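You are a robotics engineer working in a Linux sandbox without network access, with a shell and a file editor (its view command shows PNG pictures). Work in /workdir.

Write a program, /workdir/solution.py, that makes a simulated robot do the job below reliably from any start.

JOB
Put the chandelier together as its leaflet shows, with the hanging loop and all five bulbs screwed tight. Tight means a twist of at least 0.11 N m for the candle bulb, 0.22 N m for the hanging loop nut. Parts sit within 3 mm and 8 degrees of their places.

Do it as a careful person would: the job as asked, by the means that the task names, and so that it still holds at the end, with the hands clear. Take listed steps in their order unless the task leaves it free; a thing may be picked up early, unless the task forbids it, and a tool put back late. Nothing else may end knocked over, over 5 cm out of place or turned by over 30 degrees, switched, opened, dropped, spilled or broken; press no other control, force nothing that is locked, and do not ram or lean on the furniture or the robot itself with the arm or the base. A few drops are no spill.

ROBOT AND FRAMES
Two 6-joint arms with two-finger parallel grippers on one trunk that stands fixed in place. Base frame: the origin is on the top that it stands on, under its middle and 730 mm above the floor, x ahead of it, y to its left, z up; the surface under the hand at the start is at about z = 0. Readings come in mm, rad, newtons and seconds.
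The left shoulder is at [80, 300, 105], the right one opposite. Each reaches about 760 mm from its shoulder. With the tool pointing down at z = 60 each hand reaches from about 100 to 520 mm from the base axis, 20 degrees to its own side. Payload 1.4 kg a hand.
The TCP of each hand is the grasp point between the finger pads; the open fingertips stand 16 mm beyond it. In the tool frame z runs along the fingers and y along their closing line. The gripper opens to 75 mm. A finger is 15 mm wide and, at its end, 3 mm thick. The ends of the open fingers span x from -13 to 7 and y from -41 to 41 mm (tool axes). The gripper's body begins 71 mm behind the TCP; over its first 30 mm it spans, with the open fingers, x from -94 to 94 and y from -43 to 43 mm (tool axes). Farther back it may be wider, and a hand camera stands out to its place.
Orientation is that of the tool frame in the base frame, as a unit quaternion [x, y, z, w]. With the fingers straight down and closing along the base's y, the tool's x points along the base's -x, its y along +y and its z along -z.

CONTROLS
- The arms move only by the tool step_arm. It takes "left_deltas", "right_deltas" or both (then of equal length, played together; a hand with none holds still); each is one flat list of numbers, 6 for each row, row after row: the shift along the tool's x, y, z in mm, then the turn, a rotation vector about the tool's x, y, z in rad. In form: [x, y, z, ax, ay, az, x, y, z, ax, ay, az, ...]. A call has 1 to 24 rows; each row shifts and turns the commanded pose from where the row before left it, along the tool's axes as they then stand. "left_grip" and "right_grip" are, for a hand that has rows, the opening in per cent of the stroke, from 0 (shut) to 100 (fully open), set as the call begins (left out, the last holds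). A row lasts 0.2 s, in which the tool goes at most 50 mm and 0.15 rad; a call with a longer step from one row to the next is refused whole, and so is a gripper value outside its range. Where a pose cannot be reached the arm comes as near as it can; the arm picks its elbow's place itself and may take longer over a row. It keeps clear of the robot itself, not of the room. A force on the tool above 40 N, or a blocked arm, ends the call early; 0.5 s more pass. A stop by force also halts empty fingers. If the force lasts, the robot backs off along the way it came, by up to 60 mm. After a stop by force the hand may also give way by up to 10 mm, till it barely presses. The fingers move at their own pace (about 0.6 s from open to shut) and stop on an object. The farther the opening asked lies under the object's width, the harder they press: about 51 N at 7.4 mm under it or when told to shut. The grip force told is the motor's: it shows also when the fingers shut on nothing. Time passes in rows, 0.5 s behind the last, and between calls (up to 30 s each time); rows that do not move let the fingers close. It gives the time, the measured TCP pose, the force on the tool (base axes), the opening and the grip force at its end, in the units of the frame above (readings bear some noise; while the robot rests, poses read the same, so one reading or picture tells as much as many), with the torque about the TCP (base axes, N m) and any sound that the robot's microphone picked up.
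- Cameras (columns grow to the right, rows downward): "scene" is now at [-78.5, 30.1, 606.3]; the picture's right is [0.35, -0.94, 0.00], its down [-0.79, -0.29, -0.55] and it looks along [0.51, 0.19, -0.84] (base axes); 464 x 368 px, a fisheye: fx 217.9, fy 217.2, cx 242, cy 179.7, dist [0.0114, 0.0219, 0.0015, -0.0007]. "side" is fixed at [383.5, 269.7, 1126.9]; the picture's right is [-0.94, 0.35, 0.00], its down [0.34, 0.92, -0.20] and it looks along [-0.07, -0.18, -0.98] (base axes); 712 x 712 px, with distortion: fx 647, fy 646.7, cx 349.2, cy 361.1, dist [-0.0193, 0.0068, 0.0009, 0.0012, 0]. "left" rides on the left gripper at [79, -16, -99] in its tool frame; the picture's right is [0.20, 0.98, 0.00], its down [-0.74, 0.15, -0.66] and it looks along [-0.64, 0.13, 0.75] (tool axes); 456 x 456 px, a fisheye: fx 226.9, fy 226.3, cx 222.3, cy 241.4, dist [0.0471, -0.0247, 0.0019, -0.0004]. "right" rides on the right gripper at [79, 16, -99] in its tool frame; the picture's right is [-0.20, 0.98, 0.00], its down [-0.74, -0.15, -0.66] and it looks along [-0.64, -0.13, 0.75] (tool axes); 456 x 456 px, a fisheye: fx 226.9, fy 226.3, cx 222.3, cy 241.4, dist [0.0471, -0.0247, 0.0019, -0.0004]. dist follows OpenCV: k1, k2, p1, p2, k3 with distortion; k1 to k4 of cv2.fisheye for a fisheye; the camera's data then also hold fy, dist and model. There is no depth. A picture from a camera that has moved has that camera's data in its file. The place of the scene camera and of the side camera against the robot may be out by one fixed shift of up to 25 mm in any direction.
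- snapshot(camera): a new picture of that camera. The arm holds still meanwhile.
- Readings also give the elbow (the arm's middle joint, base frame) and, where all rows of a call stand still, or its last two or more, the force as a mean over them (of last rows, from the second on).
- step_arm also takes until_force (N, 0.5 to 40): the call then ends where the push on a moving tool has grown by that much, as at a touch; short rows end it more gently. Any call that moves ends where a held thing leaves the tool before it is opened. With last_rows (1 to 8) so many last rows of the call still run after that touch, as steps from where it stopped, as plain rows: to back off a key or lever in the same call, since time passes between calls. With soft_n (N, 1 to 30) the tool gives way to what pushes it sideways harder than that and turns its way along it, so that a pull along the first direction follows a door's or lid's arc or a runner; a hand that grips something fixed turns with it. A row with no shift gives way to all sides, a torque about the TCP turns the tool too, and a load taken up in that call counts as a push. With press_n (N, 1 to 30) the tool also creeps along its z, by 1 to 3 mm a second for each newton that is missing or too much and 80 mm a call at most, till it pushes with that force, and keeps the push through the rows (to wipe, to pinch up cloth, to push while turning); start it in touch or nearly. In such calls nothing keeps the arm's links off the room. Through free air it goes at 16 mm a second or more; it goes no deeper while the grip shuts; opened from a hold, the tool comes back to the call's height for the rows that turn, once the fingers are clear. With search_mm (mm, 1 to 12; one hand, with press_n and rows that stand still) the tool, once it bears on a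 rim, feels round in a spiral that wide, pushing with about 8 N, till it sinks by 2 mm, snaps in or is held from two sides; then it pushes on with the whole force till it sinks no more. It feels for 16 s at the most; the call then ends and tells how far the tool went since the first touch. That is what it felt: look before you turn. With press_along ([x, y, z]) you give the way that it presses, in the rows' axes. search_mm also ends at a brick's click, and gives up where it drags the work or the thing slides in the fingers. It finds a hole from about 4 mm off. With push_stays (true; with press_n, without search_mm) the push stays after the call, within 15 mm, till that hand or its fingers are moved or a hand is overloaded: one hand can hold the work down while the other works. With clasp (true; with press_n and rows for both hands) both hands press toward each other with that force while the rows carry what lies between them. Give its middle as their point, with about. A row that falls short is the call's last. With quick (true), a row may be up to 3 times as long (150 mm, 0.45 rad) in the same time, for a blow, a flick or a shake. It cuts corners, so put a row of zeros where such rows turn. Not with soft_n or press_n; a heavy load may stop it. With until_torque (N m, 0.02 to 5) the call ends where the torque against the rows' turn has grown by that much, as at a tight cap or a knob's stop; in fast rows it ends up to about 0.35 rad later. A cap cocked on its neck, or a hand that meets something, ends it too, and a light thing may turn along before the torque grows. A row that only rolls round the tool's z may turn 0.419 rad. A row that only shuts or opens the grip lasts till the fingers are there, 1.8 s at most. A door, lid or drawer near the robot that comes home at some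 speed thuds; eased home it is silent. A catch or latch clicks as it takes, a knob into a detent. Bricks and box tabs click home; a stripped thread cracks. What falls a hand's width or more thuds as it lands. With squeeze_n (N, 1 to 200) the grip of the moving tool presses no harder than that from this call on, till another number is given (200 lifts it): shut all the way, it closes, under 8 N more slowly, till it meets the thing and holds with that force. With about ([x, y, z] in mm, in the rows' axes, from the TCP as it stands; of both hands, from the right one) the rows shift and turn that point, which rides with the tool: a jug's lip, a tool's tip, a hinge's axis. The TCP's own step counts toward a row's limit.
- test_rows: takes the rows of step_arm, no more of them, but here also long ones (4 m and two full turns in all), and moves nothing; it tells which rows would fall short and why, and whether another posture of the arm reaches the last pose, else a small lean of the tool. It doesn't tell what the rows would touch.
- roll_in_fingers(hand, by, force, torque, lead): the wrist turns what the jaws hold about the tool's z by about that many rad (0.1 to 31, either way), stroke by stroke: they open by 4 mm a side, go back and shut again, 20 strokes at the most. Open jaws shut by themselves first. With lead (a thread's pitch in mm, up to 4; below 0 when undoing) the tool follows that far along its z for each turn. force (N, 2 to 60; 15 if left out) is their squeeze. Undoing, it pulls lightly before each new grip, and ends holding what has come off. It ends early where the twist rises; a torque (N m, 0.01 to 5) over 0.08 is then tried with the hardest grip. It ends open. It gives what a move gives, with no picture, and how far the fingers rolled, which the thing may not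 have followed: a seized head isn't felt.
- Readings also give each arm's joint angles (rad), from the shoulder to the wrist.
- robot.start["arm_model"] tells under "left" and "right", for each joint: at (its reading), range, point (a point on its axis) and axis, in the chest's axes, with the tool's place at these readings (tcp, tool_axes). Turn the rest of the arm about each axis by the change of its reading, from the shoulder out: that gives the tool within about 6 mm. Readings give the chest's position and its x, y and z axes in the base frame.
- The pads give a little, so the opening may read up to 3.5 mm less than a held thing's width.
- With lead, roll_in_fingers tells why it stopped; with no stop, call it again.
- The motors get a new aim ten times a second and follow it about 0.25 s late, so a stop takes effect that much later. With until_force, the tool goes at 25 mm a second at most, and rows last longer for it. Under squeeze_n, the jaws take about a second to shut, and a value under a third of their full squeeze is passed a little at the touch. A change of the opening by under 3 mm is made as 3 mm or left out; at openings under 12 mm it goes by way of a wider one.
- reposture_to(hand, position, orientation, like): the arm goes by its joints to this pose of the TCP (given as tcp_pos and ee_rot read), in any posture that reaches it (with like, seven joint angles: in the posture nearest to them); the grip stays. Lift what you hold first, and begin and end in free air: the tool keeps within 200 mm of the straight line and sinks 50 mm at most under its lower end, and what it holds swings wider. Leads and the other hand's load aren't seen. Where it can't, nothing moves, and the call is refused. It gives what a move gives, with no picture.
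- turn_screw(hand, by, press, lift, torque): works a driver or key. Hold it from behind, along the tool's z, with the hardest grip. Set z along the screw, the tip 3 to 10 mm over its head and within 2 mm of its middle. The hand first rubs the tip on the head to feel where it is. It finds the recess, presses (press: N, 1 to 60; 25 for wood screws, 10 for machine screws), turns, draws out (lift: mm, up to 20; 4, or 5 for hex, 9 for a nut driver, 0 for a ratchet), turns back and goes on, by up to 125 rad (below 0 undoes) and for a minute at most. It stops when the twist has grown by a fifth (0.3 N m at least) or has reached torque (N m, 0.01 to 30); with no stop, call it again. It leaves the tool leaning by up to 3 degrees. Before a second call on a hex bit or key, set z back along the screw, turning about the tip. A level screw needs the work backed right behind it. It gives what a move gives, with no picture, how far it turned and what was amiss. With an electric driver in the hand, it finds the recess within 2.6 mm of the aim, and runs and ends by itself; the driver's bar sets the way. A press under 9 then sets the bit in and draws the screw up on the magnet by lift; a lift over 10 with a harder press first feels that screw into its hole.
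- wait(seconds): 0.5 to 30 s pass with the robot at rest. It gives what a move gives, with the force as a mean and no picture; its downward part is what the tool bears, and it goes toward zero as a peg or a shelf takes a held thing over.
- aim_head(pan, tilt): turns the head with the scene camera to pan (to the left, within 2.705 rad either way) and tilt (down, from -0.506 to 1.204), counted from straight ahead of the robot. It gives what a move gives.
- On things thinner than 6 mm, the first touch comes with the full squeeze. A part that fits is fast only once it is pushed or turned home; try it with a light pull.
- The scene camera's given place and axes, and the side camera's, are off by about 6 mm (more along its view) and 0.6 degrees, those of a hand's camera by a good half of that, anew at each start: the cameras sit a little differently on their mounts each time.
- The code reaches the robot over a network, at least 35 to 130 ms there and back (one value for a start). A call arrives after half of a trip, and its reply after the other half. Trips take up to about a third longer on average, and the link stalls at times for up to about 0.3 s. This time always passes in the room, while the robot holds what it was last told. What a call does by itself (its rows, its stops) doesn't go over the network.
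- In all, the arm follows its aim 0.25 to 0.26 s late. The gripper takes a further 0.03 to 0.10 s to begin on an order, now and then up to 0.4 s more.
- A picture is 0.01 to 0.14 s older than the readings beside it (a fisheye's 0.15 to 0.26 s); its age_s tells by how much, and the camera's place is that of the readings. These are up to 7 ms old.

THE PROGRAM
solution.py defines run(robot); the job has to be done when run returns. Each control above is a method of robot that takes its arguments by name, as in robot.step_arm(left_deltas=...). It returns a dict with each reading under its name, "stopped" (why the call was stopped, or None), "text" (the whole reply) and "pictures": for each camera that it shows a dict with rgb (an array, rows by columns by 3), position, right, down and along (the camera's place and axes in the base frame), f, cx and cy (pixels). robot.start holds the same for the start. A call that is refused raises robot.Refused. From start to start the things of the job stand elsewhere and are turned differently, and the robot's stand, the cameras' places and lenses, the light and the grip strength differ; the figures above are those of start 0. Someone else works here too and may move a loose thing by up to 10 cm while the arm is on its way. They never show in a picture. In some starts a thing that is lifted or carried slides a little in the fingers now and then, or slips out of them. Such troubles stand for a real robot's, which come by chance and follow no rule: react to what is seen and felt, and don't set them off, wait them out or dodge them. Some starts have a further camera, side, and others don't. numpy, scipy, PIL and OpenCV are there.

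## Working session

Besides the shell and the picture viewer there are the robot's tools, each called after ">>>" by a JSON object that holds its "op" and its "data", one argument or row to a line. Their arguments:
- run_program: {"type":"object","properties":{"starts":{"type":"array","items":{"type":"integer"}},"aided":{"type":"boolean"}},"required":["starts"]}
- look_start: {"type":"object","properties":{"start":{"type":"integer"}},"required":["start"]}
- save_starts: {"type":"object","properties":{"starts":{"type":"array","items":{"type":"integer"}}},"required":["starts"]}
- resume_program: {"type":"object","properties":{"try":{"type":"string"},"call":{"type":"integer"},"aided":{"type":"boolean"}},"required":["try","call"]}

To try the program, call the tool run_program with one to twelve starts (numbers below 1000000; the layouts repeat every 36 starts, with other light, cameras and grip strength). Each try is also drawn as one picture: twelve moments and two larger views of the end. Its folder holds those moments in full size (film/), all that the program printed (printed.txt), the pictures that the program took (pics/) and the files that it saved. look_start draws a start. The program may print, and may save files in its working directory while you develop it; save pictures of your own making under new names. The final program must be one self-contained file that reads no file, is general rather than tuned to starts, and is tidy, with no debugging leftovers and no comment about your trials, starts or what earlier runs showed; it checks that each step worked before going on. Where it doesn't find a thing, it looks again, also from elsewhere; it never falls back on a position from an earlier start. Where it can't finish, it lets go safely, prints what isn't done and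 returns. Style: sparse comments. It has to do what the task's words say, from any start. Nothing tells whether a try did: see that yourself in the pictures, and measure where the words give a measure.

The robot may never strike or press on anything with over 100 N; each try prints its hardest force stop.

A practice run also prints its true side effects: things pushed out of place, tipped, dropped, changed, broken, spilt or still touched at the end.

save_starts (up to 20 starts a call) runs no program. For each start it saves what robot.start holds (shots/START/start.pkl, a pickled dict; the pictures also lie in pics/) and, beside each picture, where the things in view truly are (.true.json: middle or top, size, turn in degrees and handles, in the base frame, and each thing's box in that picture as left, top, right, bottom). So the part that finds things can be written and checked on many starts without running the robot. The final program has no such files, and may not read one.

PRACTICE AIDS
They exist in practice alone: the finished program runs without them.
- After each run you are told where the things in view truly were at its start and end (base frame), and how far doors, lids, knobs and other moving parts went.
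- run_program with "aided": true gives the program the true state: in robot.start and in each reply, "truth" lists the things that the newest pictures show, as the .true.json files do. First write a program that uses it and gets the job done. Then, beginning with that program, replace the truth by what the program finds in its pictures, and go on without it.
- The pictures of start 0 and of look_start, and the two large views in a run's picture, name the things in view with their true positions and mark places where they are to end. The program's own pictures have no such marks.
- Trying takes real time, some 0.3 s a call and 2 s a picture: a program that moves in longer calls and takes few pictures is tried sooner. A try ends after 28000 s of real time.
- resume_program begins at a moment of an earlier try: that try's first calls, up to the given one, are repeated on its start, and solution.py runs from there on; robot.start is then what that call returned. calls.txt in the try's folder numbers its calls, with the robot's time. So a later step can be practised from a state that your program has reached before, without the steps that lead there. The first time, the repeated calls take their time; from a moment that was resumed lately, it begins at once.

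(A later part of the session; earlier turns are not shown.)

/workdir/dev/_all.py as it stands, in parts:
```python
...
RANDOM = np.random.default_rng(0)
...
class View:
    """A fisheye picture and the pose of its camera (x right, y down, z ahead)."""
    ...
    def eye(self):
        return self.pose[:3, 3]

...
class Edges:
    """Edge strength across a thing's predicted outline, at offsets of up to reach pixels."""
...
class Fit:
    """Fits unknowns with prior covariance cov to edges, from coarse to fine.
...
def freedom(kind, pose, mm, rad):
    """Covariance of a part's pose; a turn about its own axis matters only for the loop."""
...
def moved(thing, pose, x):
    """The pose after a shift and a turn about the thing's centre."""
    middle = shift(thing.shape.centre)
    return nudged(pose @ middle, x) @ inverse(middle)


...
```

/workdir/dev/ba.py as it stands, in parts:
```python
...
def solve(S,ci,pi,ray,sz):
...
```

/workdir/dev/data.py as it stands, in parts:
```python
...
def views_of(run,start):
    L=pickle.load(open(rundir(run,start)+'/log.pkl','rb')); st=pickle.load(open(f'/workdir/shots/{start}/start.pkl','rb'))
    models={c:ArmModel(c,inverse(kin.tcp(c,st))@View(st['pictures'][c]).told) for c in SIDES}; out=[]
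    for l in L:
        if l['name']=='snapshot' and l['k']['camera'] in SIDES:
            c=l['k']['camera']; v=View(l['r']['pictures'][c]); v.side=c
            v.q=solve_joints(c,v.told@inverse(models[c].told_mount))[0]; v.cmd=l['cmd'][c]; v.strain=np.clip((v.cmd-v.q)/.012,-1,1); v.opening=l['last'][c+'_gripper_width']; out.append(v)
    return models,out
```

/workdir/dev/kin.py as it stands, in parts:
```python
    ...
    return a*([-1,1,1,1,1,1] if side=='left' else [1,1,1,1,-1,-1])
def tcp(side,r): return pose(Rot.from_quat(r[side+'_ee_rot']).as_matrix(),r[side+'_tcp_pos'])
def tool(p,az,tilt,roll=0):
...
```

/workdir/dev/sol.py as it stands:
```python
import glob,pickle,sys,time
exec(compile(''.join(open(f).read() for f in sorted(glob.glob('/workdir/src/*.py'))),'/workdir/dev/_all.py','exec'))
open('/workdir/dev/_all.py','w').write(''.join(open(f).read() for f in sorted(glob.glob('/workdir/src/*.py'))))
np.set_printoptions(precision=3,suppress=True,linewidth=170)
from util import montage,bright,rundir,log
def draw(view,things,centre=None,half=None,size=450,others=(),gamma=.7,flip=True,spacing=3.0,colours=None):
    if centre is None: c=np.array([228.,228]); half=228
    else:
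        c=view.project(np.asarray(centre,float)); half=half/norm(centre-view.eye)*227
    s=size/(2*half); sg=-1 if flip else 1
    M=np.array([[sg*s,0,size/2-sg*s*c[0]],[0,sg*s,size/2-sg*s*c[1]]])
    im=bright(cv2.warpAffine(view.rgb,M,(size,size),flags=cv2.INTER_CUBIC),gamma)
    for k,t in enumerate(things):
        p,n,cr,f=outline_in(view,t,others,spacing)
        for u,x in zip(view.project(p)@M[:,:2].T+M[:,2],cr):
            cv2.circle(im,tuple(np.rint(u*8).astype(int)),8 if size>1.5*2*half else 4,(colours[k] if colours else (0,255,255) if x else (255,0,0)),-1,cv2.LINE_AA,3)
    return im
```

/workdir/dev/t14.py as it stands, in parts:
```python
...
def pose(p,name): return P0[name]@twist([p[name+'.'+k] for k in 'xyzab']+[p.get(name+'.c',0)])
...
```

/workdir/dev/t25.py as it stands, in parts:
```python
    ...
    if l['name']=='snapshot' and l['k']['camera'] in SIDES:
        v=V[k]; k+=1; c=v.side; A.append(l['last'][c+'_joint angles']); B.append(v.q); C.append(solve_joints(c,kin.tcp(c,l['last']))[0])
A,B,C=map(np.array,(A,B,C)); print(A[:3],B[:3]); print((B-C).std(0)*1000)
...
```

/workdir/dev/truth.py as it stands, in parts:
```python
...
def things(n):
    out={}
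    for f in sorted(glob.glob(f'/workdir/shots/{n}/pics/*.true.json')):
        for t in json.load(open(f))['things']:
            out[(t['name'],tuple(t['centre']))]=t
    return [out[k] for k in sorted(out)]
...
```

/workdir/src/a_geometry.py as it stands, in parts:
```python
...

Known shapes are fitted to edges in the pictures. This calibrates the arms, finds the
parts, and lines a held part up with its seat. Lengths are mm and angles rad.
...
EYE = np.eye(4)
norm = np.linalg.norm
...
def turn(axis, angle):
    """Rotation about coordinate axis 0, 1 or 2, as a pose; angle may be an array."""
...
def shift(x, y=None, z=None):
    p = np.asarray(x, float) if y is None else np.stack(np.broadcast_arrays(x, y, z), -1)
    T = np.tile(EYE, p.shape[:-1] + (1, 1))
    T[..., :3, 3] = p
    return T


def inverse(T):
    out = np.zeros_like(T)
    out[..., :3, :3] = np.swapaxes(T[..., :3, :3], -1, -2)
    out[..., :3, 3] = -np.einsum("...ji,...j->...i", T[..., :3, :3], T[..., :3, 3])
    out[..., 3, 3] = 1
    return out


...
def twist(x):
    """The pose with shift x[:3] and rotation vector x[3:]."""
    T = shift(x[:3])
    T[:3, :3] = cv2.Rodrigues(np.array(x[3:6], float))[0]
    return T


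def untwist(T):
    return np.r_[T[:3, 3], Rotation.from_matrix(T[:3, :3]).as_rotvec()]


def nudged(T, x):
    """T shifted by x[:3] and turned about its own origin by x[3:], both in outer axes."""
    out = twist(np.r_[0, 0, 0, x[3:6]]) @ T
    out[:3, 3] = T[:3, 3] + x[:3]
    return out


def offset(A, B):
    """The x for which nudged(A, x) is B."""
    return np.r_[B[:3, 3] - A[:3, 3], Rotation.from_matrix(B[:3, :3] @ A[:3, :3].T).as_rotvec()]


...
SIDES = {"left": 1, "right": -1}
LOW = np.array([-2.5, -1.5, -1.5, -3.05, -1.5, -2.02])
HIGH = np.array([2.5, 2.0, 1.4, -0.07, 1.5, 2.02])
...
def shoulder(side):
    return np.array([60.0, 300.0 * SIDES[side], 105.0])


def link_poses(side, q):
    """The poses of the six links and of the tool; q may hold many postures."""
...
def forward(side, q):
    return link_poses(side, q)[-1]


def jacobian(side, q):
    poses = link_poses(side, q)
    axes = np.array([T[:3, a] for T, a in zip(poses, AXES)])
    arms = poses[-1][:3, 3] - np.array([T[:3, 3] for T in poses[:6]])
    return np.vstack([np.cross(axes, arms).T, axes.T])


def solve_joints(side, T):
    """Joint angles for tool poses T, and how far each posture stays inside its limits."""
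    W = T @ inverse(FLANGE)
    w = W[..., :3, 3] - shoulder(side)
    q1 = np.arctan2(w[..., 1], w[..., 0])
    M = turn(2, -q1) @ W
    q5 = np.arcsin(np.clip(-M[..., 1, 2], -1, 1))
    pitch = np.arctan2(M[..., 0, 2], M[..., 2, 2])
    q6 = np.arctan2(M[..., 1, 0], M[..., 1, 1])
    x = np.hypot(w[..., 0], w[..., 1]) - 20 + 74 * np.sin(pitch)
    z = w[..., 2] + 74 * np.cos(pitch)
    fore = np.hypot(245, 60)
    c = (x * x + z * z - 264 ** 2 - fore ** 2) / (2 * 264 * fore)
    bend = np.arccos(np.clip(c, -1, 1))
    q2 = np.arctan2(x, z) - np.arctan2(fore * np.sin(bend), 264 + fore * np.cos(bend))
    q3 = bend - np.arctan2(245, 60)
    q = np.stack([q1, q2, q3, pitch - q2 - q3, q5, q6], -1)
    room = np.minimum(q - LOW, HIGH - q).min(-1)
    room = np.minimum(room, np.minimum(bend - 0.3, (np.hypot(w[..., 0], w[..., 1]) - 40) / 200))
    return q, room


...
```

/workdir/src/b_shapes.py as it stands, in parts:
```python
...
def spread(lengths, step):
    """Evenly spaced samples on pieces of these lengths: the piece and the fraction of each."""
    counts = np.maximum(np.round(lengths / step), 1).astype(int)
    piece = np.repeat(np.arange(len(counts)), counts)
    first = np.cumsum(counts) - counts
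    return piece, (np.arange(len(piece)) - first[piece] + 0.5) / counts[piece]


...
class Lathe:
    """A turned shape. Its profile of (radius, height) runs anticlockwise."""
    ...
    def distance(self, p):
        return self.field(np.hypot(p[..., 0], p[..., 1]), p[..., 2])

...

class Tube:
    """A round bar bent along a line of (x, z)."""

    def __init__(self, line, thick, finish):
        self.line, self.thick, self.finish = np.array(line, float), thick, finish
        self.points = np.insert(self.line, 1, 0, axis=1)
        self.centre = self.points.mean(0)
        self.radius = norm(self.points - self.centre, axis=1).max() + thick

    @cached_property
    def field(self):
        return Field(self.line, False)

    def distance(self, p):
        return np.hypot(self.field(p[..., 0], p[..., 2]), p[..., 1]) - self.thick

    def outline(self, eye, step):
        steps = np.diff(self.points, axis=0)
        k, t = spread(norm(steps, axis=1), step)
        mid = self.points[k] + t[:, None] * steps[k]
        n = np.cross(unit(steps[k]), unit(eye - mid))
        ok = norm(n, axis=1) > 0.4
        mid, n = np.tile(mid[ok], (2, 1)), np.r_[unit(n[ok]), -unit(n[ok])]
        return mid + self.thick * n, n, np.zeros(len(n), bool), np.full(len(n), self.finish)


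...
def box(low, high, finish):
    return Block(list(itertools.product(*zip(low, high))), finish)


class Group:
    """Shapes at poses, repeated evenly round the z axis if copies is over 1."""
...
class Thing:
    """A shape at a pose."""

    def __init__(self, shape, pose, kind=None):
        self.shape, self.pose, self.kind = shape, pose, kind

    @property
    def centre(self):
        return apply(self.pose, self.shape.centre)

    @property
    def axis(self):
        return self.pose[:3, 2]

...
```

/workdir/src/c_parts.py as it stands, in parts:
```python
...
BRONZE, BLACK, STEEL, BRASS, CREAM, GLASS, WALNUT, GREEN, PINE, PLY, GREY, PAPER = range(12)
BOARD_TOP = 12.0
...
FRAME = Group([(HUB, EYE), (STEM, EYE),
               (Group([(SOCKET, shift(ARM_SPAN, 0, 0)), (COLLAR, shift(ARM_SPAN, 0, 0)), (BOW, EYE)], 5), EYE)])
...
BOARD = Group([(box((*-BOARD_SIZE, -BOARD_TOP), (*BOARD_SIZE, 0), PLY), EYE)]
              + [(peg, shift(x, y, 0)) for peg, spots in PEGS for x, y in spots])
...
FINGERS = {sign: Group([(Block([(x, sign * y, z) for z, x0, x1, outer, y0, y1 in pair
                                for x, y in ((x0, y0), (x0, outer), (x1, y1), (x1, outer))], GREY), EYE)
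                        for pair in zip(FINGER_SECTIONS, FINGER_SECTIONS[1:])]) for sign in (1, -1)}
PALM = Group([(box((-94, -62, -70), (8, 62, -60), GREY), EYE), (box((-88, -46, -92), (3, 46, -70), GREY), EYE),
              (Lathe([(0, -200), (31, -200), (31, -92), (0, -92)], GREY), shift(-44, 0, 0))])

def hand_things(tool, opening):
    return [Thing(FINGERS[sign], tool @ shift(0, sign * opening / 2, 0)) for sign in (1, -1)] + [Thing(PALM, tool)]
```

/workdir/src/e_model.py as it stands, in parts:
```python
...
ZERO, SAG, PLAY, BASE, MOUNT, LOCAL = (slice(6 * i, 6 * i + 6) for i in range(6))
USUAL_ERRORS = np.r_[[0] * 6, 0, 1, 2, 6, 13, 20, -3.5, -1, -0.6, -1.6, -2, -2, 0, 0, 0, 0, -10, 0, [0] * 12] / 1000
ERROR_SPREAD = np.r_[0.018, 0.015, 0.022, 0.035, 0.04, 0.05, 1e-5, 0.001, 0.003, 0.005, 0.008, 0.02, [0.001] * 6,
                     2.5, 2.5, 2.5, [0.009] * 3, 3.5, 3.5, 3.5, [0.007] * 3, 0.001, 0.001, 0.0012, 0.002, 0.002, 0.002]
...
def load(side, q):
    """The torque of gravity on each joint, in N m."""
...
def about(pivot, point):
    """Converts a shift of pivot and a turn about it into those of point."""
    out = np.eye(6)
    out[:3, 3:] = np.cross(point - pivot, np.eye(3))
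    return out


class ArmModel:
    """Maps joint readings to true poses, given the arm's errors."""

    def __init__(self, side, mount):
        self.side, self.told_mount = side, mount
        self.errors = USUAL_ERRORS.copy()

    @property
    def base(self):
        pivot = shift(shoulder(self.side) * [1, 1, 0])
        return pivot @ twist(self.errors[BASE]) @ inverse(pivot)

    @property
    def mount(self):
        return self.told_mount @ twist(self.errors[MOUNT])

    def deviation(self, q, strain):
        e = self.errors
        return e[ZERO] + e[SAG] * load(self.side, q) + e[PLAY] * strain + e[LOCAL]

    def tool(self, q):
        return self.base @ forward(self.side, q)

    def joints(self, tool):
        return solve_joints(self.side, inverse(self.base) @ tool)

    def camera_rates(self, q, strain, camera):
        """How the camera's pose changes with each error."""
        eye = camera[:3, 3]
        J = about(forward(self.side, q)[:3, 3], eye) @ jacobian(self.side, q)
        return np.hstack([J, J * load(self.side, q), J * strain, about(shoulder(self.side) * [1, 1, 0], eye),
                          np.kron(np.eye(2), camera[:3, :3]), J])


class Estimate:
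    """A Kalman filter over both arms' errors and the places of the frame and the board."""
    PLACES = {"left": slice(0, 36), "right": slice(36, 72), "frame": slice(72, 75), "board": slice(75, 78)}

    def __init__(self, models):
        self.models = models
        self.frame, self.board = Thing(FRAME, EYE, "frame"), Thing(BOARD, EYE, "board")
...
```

```bash
cd /workdir && python3 - <<'EOF'
s=open('src/a_geometry.py').read()
s=s.replace('''def solve_joints(side, T):
    """Joint angles for tool poses T, and how far each posture stays inside its limits."""''','''def solve_joints(side, T, zero=0.0):
    """Joint angles for tool poses T, and how far each posture stays inside its limits."""''')
s=s.replace("room = np.minimum(q - LOW, HIGH - q).min(-1)","room = np.minimum(q - zero - LOW, HIGH - q + zero).min(-1)")
open('src/a_geometry.py','w').write(s)

s=open('src/b_shapes.py').read()
s=s.replace('''    """A shape at a pose."""

    def __init__(self, shape, pose, kind=None):
        self.shape, self.pose, self.kind = shape, pose, kind
''','''    """A shape at a pose, to be given a berth of margin."""

    def __init__(self, shape, pose, kind=None, margin=0.0):
        self.shape, self.pose, self.kind, self.margin = shape, pose, kind, margin
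''')
s=s.replace('''class Tube:''','''def rod(radius, low, high, finish):
    return Lathe([(0, low), (radius, low), (radius, high), (0, high)], finish)


class Tube:''')
open('src/b_shapes.py','w').write(s)

s=open('src/c_parts.py').read()
a=s.index('def hand_things')
s=s[:a]+'''UPPER_ARM, FOREARM, WRIST = rod(38, -35, 300, GREY), rod(38, -35, 285, GREY), rod(52, -110, 35, GREY)
CAMERA = Group([(rod(18, -130, -95, GREY), shift(86, 0, 0)), (Tube([(-20, -126), (80, -126)], 14, GREY), EYE)])
STAND = Group([(box((-34, -101, 0), (40, 101, 18), GREY), EYE), (rod(42, 0, 140, GREY), EYE)])
MAST = Lathe([(0, 0), (70, 0), (70, 50), (42, 140), (42, 700), (0, 700)], GREY)


def hand_things(tool, opening, margin=0.0):
    fingers = [Thing(FINGERS[sign], tool @ shift(0, sign * opening / 2, 0), margin=margin) for sign in (1, -1)]
    return fingers + [Thing(PALM, tool, margin=margin)]


def camera_place(side):
    return np.array([86.0, -17.0 * SIDES[side], -110.0])


def hand_balls(side, opening):
    """Balls (x, y, z, radius) that cover a hand; those far from the fingertips have room to spare."""
    finger = [(14, 1.8, [-4, 0, 4.5]), (8, 2.1, [-9, -3, 3.5]), (0, 2.4, [-15.5, -9, -3, 3.5]),
              (-10, 4.2, [-22, -14, -6, 2]), (-21, 6.2, [-30, -20, -10, 0]), (-34, 8.5, [-39, -26, -14, -2]),
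              (-48, 11, [-49, -34, -19, -4]), (-62, 13, [-80, -62, -44, -25, -6])]
    balls = [(x, s * (opening / 2 + r), z, r) for s in (1, -1) for z, r, xs in finger for x in xs]
    balls += [(x, y, -76, 18) for x in (-78, -56, -32, -8) for y in (-46, -23, 0, 23, 46)]
    balls += [(-44, 0, z, 36) for z in (-115, -150, -185)]
    balls += [(x, -10 * SIDES[side], -126, 12) for x in (5, 25, 45, 65)] + [(*camera_place(side), 24)]
    return np.array(balls, float)


LINK_BALLS = {1: [(0, 0, z, 45) for z in (130, 200, 264)],
              2: [(245 * t, 0, 60 * t, 45) for t in (0.25, 0.5, 0.75, 1)],
              3: [(40, 0, -35, 38), (40, 0, -74, 38), (0, 0, -50, 40)]}


'''
open('src/c_parts.py','w').write(s)

s=open('src/e_model.py').read()
a=s.index('class ArmModel')
s=s[:a]+'''class ArmModel:
    """Maps joint readings to true poses, given the arm's errors."""

    def __init__(self, side, mount):
        self.side, self.told_mount = side, mount
        self.errors = USUAL_ERRORS.copy()
        self.q, self.strain, self.opening = np.zeros(6), np.zeros(6), 75.0

    @property
    def base(self):
        pivot = shift(shoulder(self.side) * [1, 1, 0])
        return pivot @ twist(self.errors[BASE]) @ inverse(pivot)

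    @property
    def mount(self):
        return self.told_mount @ twist(self.errors[MOUNT])

    @property
    def posture(self):
        """The true joint angles."""
        return self.q + self.deviation(self.q, self.strain)

    @property
    def tool(self):
        return self.base @ forward(self.side, self.posture)

    def deviation(self, q, strain):
        e = self.errors
        return e[ZERO] + e[SAG] * load(self.side, q) + e[PLAY] * strain + e[LOCAL]

    def joints(self, tool):
        return solve_joints(self.side, inverse(self.base) @ tool, self.errors[ZERO])

    def rates(self, point):
        """How a point that rides on the tool shifts and turns with each error."""
        J = about(forward(self.side, self.q)[:3, 3], point) @ jacobian(self.side, self.q)
        return np.hstack([J, J * load(self.side, self.q), J * self.strain,
                          about(shoulder(self.side) * [1, 1, 0], point), np.zeros((6, 6)), J])

    def body(self, q=None, margin=0.0):
        """The arm as things."""
        poses = self.base @ np.array(link_poses(self.side, self.posture if q is None else q))
        placed = [(UPPER_ARM, poses[1]), (FOREARM, poses[2] @ turn(1, 1.331)), (WRIST, poses[3] @ shift(22, 0, 0)),
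                  (CAMERA, poses[6] @ shift(camera_place(self.side) * [0, 1, 0]))]
        return [Thing(*p, margin=margin) for p in placed] + hand_things(poses[6], self.opening, margin)


class Estimate:
    """A Kalman filter over both arms' errors and the poses of the frame, the board and one part."""
    PLACES = {"left": slice(0, 36), "right": slice(36, 72), "frame": slice(72, 75), "board": slice(75, 78),
              "part": slice(78, 84)}
    SIZE = 84

    def __init__(self, models):
        self.models = models
        self.frame, self.board = Thing(FRAME, EYE, "frame", 1.5), Thing(BOARD, EYE, "board")
        self.landmarks, self.last, self.mounted = [], {}, {}
        self.part, self.holder, self.anchor = None, None, EYE
        self.cov = np.diag(np.r_[ERROR_SPREAD, ERROR_SPREAD, [1, 1, 0.01] * 2, np.ones(6)] ** 2)
        self.set(np.r_[USUAL_ERRORS, USUAL_ERRORS, np.zeros(12)])

    def set(self, x=None):
        self.x = self.x if x is None else x
        for side, model in self.models.items():
            model.errors = self.x[self.PLACES[side]]
        for thing in (self.frame, self.board):
            u, v, yaw = self.x[self.PLACES[thing.kind]]
            thing.pose = shift(u, v, BOARD_TOP) @ turn(2, yaw)
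        for thing, seat in self.mounted.items():
            thing.pose = self.frame.pose @ seat
        if self.part:
            self.part.pose = self.carrier() @ moved(self.part, self.anchor, self.x[self.PLACES["part"]])

    def carrier(self):
        return self.models[self.holder].tool if self.holder else EYE

    def put(self, thing, place, mm):
        self.x[self.PLACES[thing.kind]] = place
        self.set()
        self.doubt(thing, mm)
        if thing not in self.landmarks:
            self.landmarks.append(thing)

    def doubt(self, thing, mm):
        """Allows for a landmark having moved by about so much."""
        k = self.PLACES[thing.kind]
        self.cov[k, k] += np.diag([mm, mm, mm / (150 if thing is self.frame else 400)]) ** 2

    def follow(self, part, holder=None, mm=2.0, rad=0.06):
        """Tracks this part from now on, at rest or in a hand."""
        k = self.PLACES["part"]
        self.part, self.holder = part, holder
        self.x[k] = self.cov[k] = self.cov[:, k] = 0
        self.cov[k, k] = np.eye(6) * 1e-8
        if part:
            self.anchor = inverse(self.carrier()) @ part.pose
            self.doubt_part(mm, rad)

    def doubt_part(self, mm, rad):
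        k = self.PLACES["part"]
        self.cov[k, k] += freedom(self.part.kind, inverse(self.carrier()) @ self.part.pose, mm, rad)

    def travel(self, side):
        """The part of an arm's error that depends on its posture fades as it moves."""
        q = self.models[side].q
        keep = np.exp(-norm(q - self.last.get(side, q)) / 0.6 - 0.03)
        self.last[side] = q
        k = np.arange(self.SIZE)[self.PLACES[side]][LOCAL]
        self.x[k] *= keep
        self.cov[k] *= keep
        self.cov[:, k] *= keep
        self.cov[k, k] += (1 - keep ** 2) * ERROR_SPREAD[LOCAL] ** 2
        self.set()

    def pose_view(self, view):
        model = self.models[view.side]
        tool = model.tool
        view.pose = tool @ model.mount
        view.blockers = hand_things(tool, model.opening) + view.other_arm

    def part_rates(self):
        rates = np.zeros((6, self.SIZE))
        rates[:, self.PLACES["part"]] = np.kron(np.eye(2), self.carrier()[:3, :3])
        if self.holder:
            rates[:, self.PLACES[self.holder]] = self.models[self.holder].rates(self.part.centre)
        return rates

    def terms(self, view, others, reach, spacing, fingers):
        self.pose_view(view)
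        arm, tracked = self.PLACES[view.side], self.landmarks + [self.part] * bool(self.part)
        others = [*tracked, *self.mounted, *others]
        mount = np.zeros((6, self.SIZE))
        mount[:, arm][:, MOUNT] = np.kron(np.eye(2), view.pose[:3, :3])
        camera = mount.copy()
        camera[:, arm] += self.models[view.side].rates(view.eye)
        terms = []
        for thing in tracked:
            edges = Edges(view, thing, reach, [t for t in others if t is not self.board], spacing)
            rates = -edges.rates(view.eye) @ camera
            if thing is self.part:
                rates += edges.rates(thing.centre) @ self.part_rates()
            else:
                rates[:, self.PLACES[thing.kind]] = edges.rates(thing.pose[:3, 3])[:, [0, 1, 5]]
            terms.append((edges, rates))
        if fingers:
            hand, view.blockers = view.blockers, view.blockers[2:]
            for thing in hand[:2]:
                edges = Edges(view, thing, reach, hand, spacing)
                edges.strength[edges.crease] = 0
                terms.append((edges, -edges.rates(view.eye) @ mount))
            view.blockers = hand
        return terms

    def trial(self, view, others=(), fingers=False, widen=1.0):
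        """Fits the landmarks, the part and if asked the fingers to a picture, without taking the result over."""
        start, cov = self.x.copy(), self.cov * widen

        def terms_at(x, reach, spacing):
            self.set(start + x)
            return self.terms(view, others, reach, spacing, fingers)

        spreads = [np.percentile(((r @ cov) * r).sum(1), 80) for e, r in terms_at(0, 0.5, 12) if e.count]
        fit = Fit(terms_at, cov, np.clip(2.5 * np.sqrt(max(spreads, default=0)) + 1.5, 2.5, 24), 0.5)
        self.set(start)
        self.pose_view(view)
        return fit

    def accept(self, view, fit):
        self.set(self.x + fit.x)
        cov = np.linalg.inv(fit.info)
        self.cov = (cov + cov.T) / 2
        self.pose_view(view)


'''
open('src/e_model.py','w').write(s)
EOF
cat > src/g_arm.py <<'EOF'


# ---------------------------------------------------------------- moving an arm

BAND = np.array([9, 16, 16, 21, 19, 13]) / 1000
JITTER = np.array([0.9, 2, 2.2, 2, 1.7, 1.8]) / 1000
SUBSETS = np.array(list(itertools.product([0, 1], repeat=6)))
STROKE = 75.0
AMPLE = 30.0


class Stuck(Exception):
    """A step didn't work out."""


def gaps(centres, radii, things):
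    """For each row of balls, the least room to the table and the things, up to AMPLE."""
    room = np.minimum(centres[..., 2] - radii + 2, AMPLE)
    low, high = centres.min(1) - radii.max(), centres.max(1) + radii.max()
    for thing in things:
        centre, reach = thing.centre, thing.shape.radius + thing.margin + AMPLE
        rows = np.flatnonzero(norm(np.clip(centre, low, high) - centre, axis=1) < reach)
        i, j = np.nonzero(((centres[rows] - centre) ** 2).sum(-1) < (reach + radii) ** 2)
        if len(i):
            i = rows[i]
            room[i, j] = np.minimum(room[i, j], thing.distance(centres[i, j]) - radii[j] - thing.margin)
    return room.min(1)


def placed(poses, balls):
    return balls[:, :3] @ np.swapaxes(poses[:, :3, :3], 1, 2) + poses[:, None, :3, 3]


def between(waypoints, step=0.03):
    """Postures close together along straight joint moves."""
    waypoints = np.array(waypoints)
    k, t = spread(abs(np.diff(waypoints, axis=0)).max(1), step)
    return np.vstack([waypoints[k] + t[:, None] * (waypoints[k + 1] - waypoints[k]), waypoints[-1]])


class Arm(ArmModel):
    """An arm that is led by its joints, each of which trails its aim by a dead band."""

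    def __init__(self, robot, side):
        super().__init__(side, EYE)
        self.robot, self.reply = robot, robot.start
        self.aim, self.band = self.told_joints(), BAND.copy()
        self.read(robot.start)
        tool = shift(robot.start[side + "_tcp_pos"])
        tool[:3, :3] = Rotation.from_quat(robot.start[side + "_ee_rot"]).as_matrix()
        self.told_mount = inverse(tool) @ View(robot.start["pictures"][side]).told
        self.woods, self.grip = [], STROKE

    def told_joints(self):
        q = np.array(self.reply[self.side + "_joint angles"])[[0, 1, 3, 4, 5, 6]] - np.r_[0, 0, 1, 1, 1, 0] * np.pi / 2
        return q * ([-1, 1, 1, 1, 1, 1] if self.side == "left" else [1, 1, 1, 1, -1, -1])

    def read(self, reply):
        self.reply = reply
        self.q, self.opening = self.told_joints(), reply[self.side + "_gripper_width"]
        self.strain = np.clip((self.aim - self.q) / 0.012, -1, 1)

    def snap(self):
        view = View(self.robot.snapshot(camera=self.side)["pictures"][self.side])
        self.q = solve_joints(self.side, view.told @ inverse(self.told_mount))[0]
        view.side, view.state = self.side, (self.q, self.strain, self.opening)
        return view

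    def clearance(self, qs, things, opening=None, cargo=()):
        """The room in each posture. Cargo is points that ride on the tool."""
        qs = np.reshape(qs, (-1, 6))
        hand = hand_balls(self.side, self.opening if opening is None else opening)
        hand = np.vstack([hand, np.insert(np.reshape(cargo, (-1, 3)), 3, 0, axis=1)])
        out = [np.zeros(0)]
        for first in range(0, len(qs), 500):
            poses = self.base @ np.array(link_poses(self.side, qs[first:first + 500]))
            groups = [(poses[6], hand)] + [(poses[k], np.array(b, float)) for k, b in LINK_BALLS.items()]
            centres = np.concatenate([placed(*g) for g in groups], 1)
            room = gaps(centres, np.concatenate([b[:, 3] for _, b in groups]), things)
            own = UPPER_ARM.distance(placed(inverse(poses[1]) @ poses[6], hand[::-3])) - hand[::-3, 3]
            out.append(np.minimum(room, own.min(1) - 15))
        return np.concatenate(out)

    def play(self, aims, **options):
        """Runs rows through these aims. Tells whether they ran to their end."""
        for first in range(0, len(aims), 24):
            poses = forward(self.side, [self.aim, *aims[first:first + 24]])
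            rows = [untwist(T) for T in inverse(poses[:-1]) @ poses[1:]]
            reply = self.robot.step_arm(**{self.side + "_deltas": np.concatenate(rows).tolist()}, **options)
            self.aim = np.array(aims[first:first + 24][-1])
            self.read(reply)
            if reply["stopped"] or abs(self.aim - self.q).max() > 0.15:
                self.resync()
                return False
        return True

    def resync(self):
        """Sets the aim to where the arm is."""
        self.aim = self.q.copy()
        T = forward(self.side, self.aim)
        try:
            self.read(self.robot.reposture_to(hand=self.side, position=T[:3, 3].tolist(),
                                              orientation=Rotation.from_matrix(T[:3, :3]).as_quat().tolist()))
        except self.robot.Refused:
            pass

    def move(self, postures, speed=40.0, free=True, **options):
        """Goes through true postures at speed mm a row. In free air it learns the dead bands."""
        aims, last = [self.aim], self.posture
        for goal in postures:
            way = np.sign(goal - last) * (abs(goal - last) > 1e-6)
            aim = goal - self.deviation(goal, way) + way * self.band
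            aims.append(np.where(way, np.clip(aim, LOW - 0.025, HIGH + 0.025), aims[-1]))
            far, last = abs(goal - last) > 0.01, goal
        fine = np.vstack([self.aim, between(aims, 0.01)])
        poses = forward(self.side, fine)
        shifts = norm(np.diff(poses[:, :3, 3], axis=0), axis=1)
        turns = norm(np.diff(poses[:, :3, :3], axis=0), axis=(1, 2)) / np.sqrt(2)
        time = np.r_[0, np.cumsum(np.maximum(shifts / speed, turns / min(0.135, speed / 100)) + 1e-9)]
        pace = np.ones(int(np.ceil(time[-1])))
        if len(pace) > 2:
            pace = np.r_[0.3, 0.7, pace[2:], 0.7, 0.3]
        ticks = np.cumsum(pace) / pace.sum() * time[-1]
        rows = np.stack([np.interp(ticks, time, joint) for joint in fine.T], 1)
        done = self.play([*rows, rows[-1]], **options)
        if done and free:
            surplus = np.clip(self.aim - self.q - way * self.band, -0.04, 0.04) * abs(way)
            surplus = np.where(far | (surplus * way > 0.006), surplus, 0)
            self.aim = self.aim - 0.45 * surplus
            self.band = np.clip(self.band + 0.12 * surplus * way, 0.4 * BAND, 2 * BAND)
        return done

    def line(self, goal):
        """Postures that take the tool straight to the goal pose."""
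        start = self.tool
        way = offset(start, goal)
        count = int(max(norm(way[:3]) / 15, norm(way[3:]) / 0.1)) + 1
        qs, room = self.joints(np.array([nudged(start, way * (k + 1) / count) for k in range(count)]))
        if room.min() < -0.03:
            raise Stuck("out of reach")
        return qs

    def adjust(self, point, error, tolerance, free=True):
        """Shifts and turns a point of the tool by error, with as few joints as will do."""
        J = about(self.tool[:3, 3], point) @ jacobian(self.side, self.posture) / np.array(tolerance)[:, None]
        wish = error / tolerance
        A = J * SUBSETS[:, None]
        steps = np.linalg.solve(np.swapaxes(A, 1, 2) @ A + 100 * np.eye(6), (wish @ A)[..., None])[..., 0]
        cost = ((steps @ J.T - wish) ** 2).sum(1) + SUBSETS @ ((J * JITTER) ** 2).sum(0)
        step = steps[cost.argmin()]
        if step.any():
            self.move([self.posture + step], 12, free)
        return step.any()

    def set_grip(self, opening, squeeze=200):
        self.grip = opening
        self.play([self.aim] * 2, squeeze_n=squeeze, **{self.side + "_grip": 100 * opening / STROKE})

    def route(self, goal, things, cargo=(), opening=None):
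        """Waypoints to a posture that keep clear of things, or None."""
        start = self.posture
        ends = self.clearance([start, goal], things, opening, cargo)

        def is_clear(waypoints, berth):
            for step in (0.25, 0.025):
                qs = between(waypoints, step)
                away = np.stack([abs(qs - start).max(1), abs(qs - goal).max(1)], 1)
                if (self.clearance(qs, things, opening, cargo) < np.minimum((ends - 2 + 60 * away).min(1), berth)).any():
                    return False
            return True

        def lifted(q, count):
            T = forward(self.side, q)
            ups = [nudged(T, np.r_[RANDOM.normal(0, 50, 2), RANDOM.uniform(20, 260), RANDOM.normal(0, 0.35, 3)])
                   for _ in range(count)]
            qs, room = solve_joints(self.side, np.array(ups), self.errors[ZERO])
            qs = qs[room > 0.03]
            return list(qs[self.clearance(qs, things, opening, cargo) > 12])

        def length(waypoints):
            return abs(np.diff(waypoints, axis=0) * [1.5, 1.5, 1.2, 1, 0.8, 0.7]).max(1).sum()

        for berth, count in ((20, 40), (12, 120), (6, 300)):
            if is_clear([start, goal], berth):
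                return [goal]
            first, last = lifted(start, count), lifted(goal, count)
            vias = first + last + lifted((start + goal) / 2, count)
            for via in sorted(vias, key=lambda v: length([start, v, goal]))[:count // 2]:
                if is_clear([start, via, goal], berth):
                    return [via, goal]
            first = [v for v in first[:count // 4] if is_clear([start, v], berth)]
            last = [v for v in last[:count // 4] if is_clear([v, goal], berth)]
            for a, b in sorted(itertools.product(first, last), key=lambda p: length([start, *p, goal]))[:count // 2]:
                if is_clear([a, b], berth):
                    return [a, b, goal]
        return None
EOF
cd dev && python3 -c "
from sol import *
print(len(hand_balls('left',40)))"
```

```text
90
```

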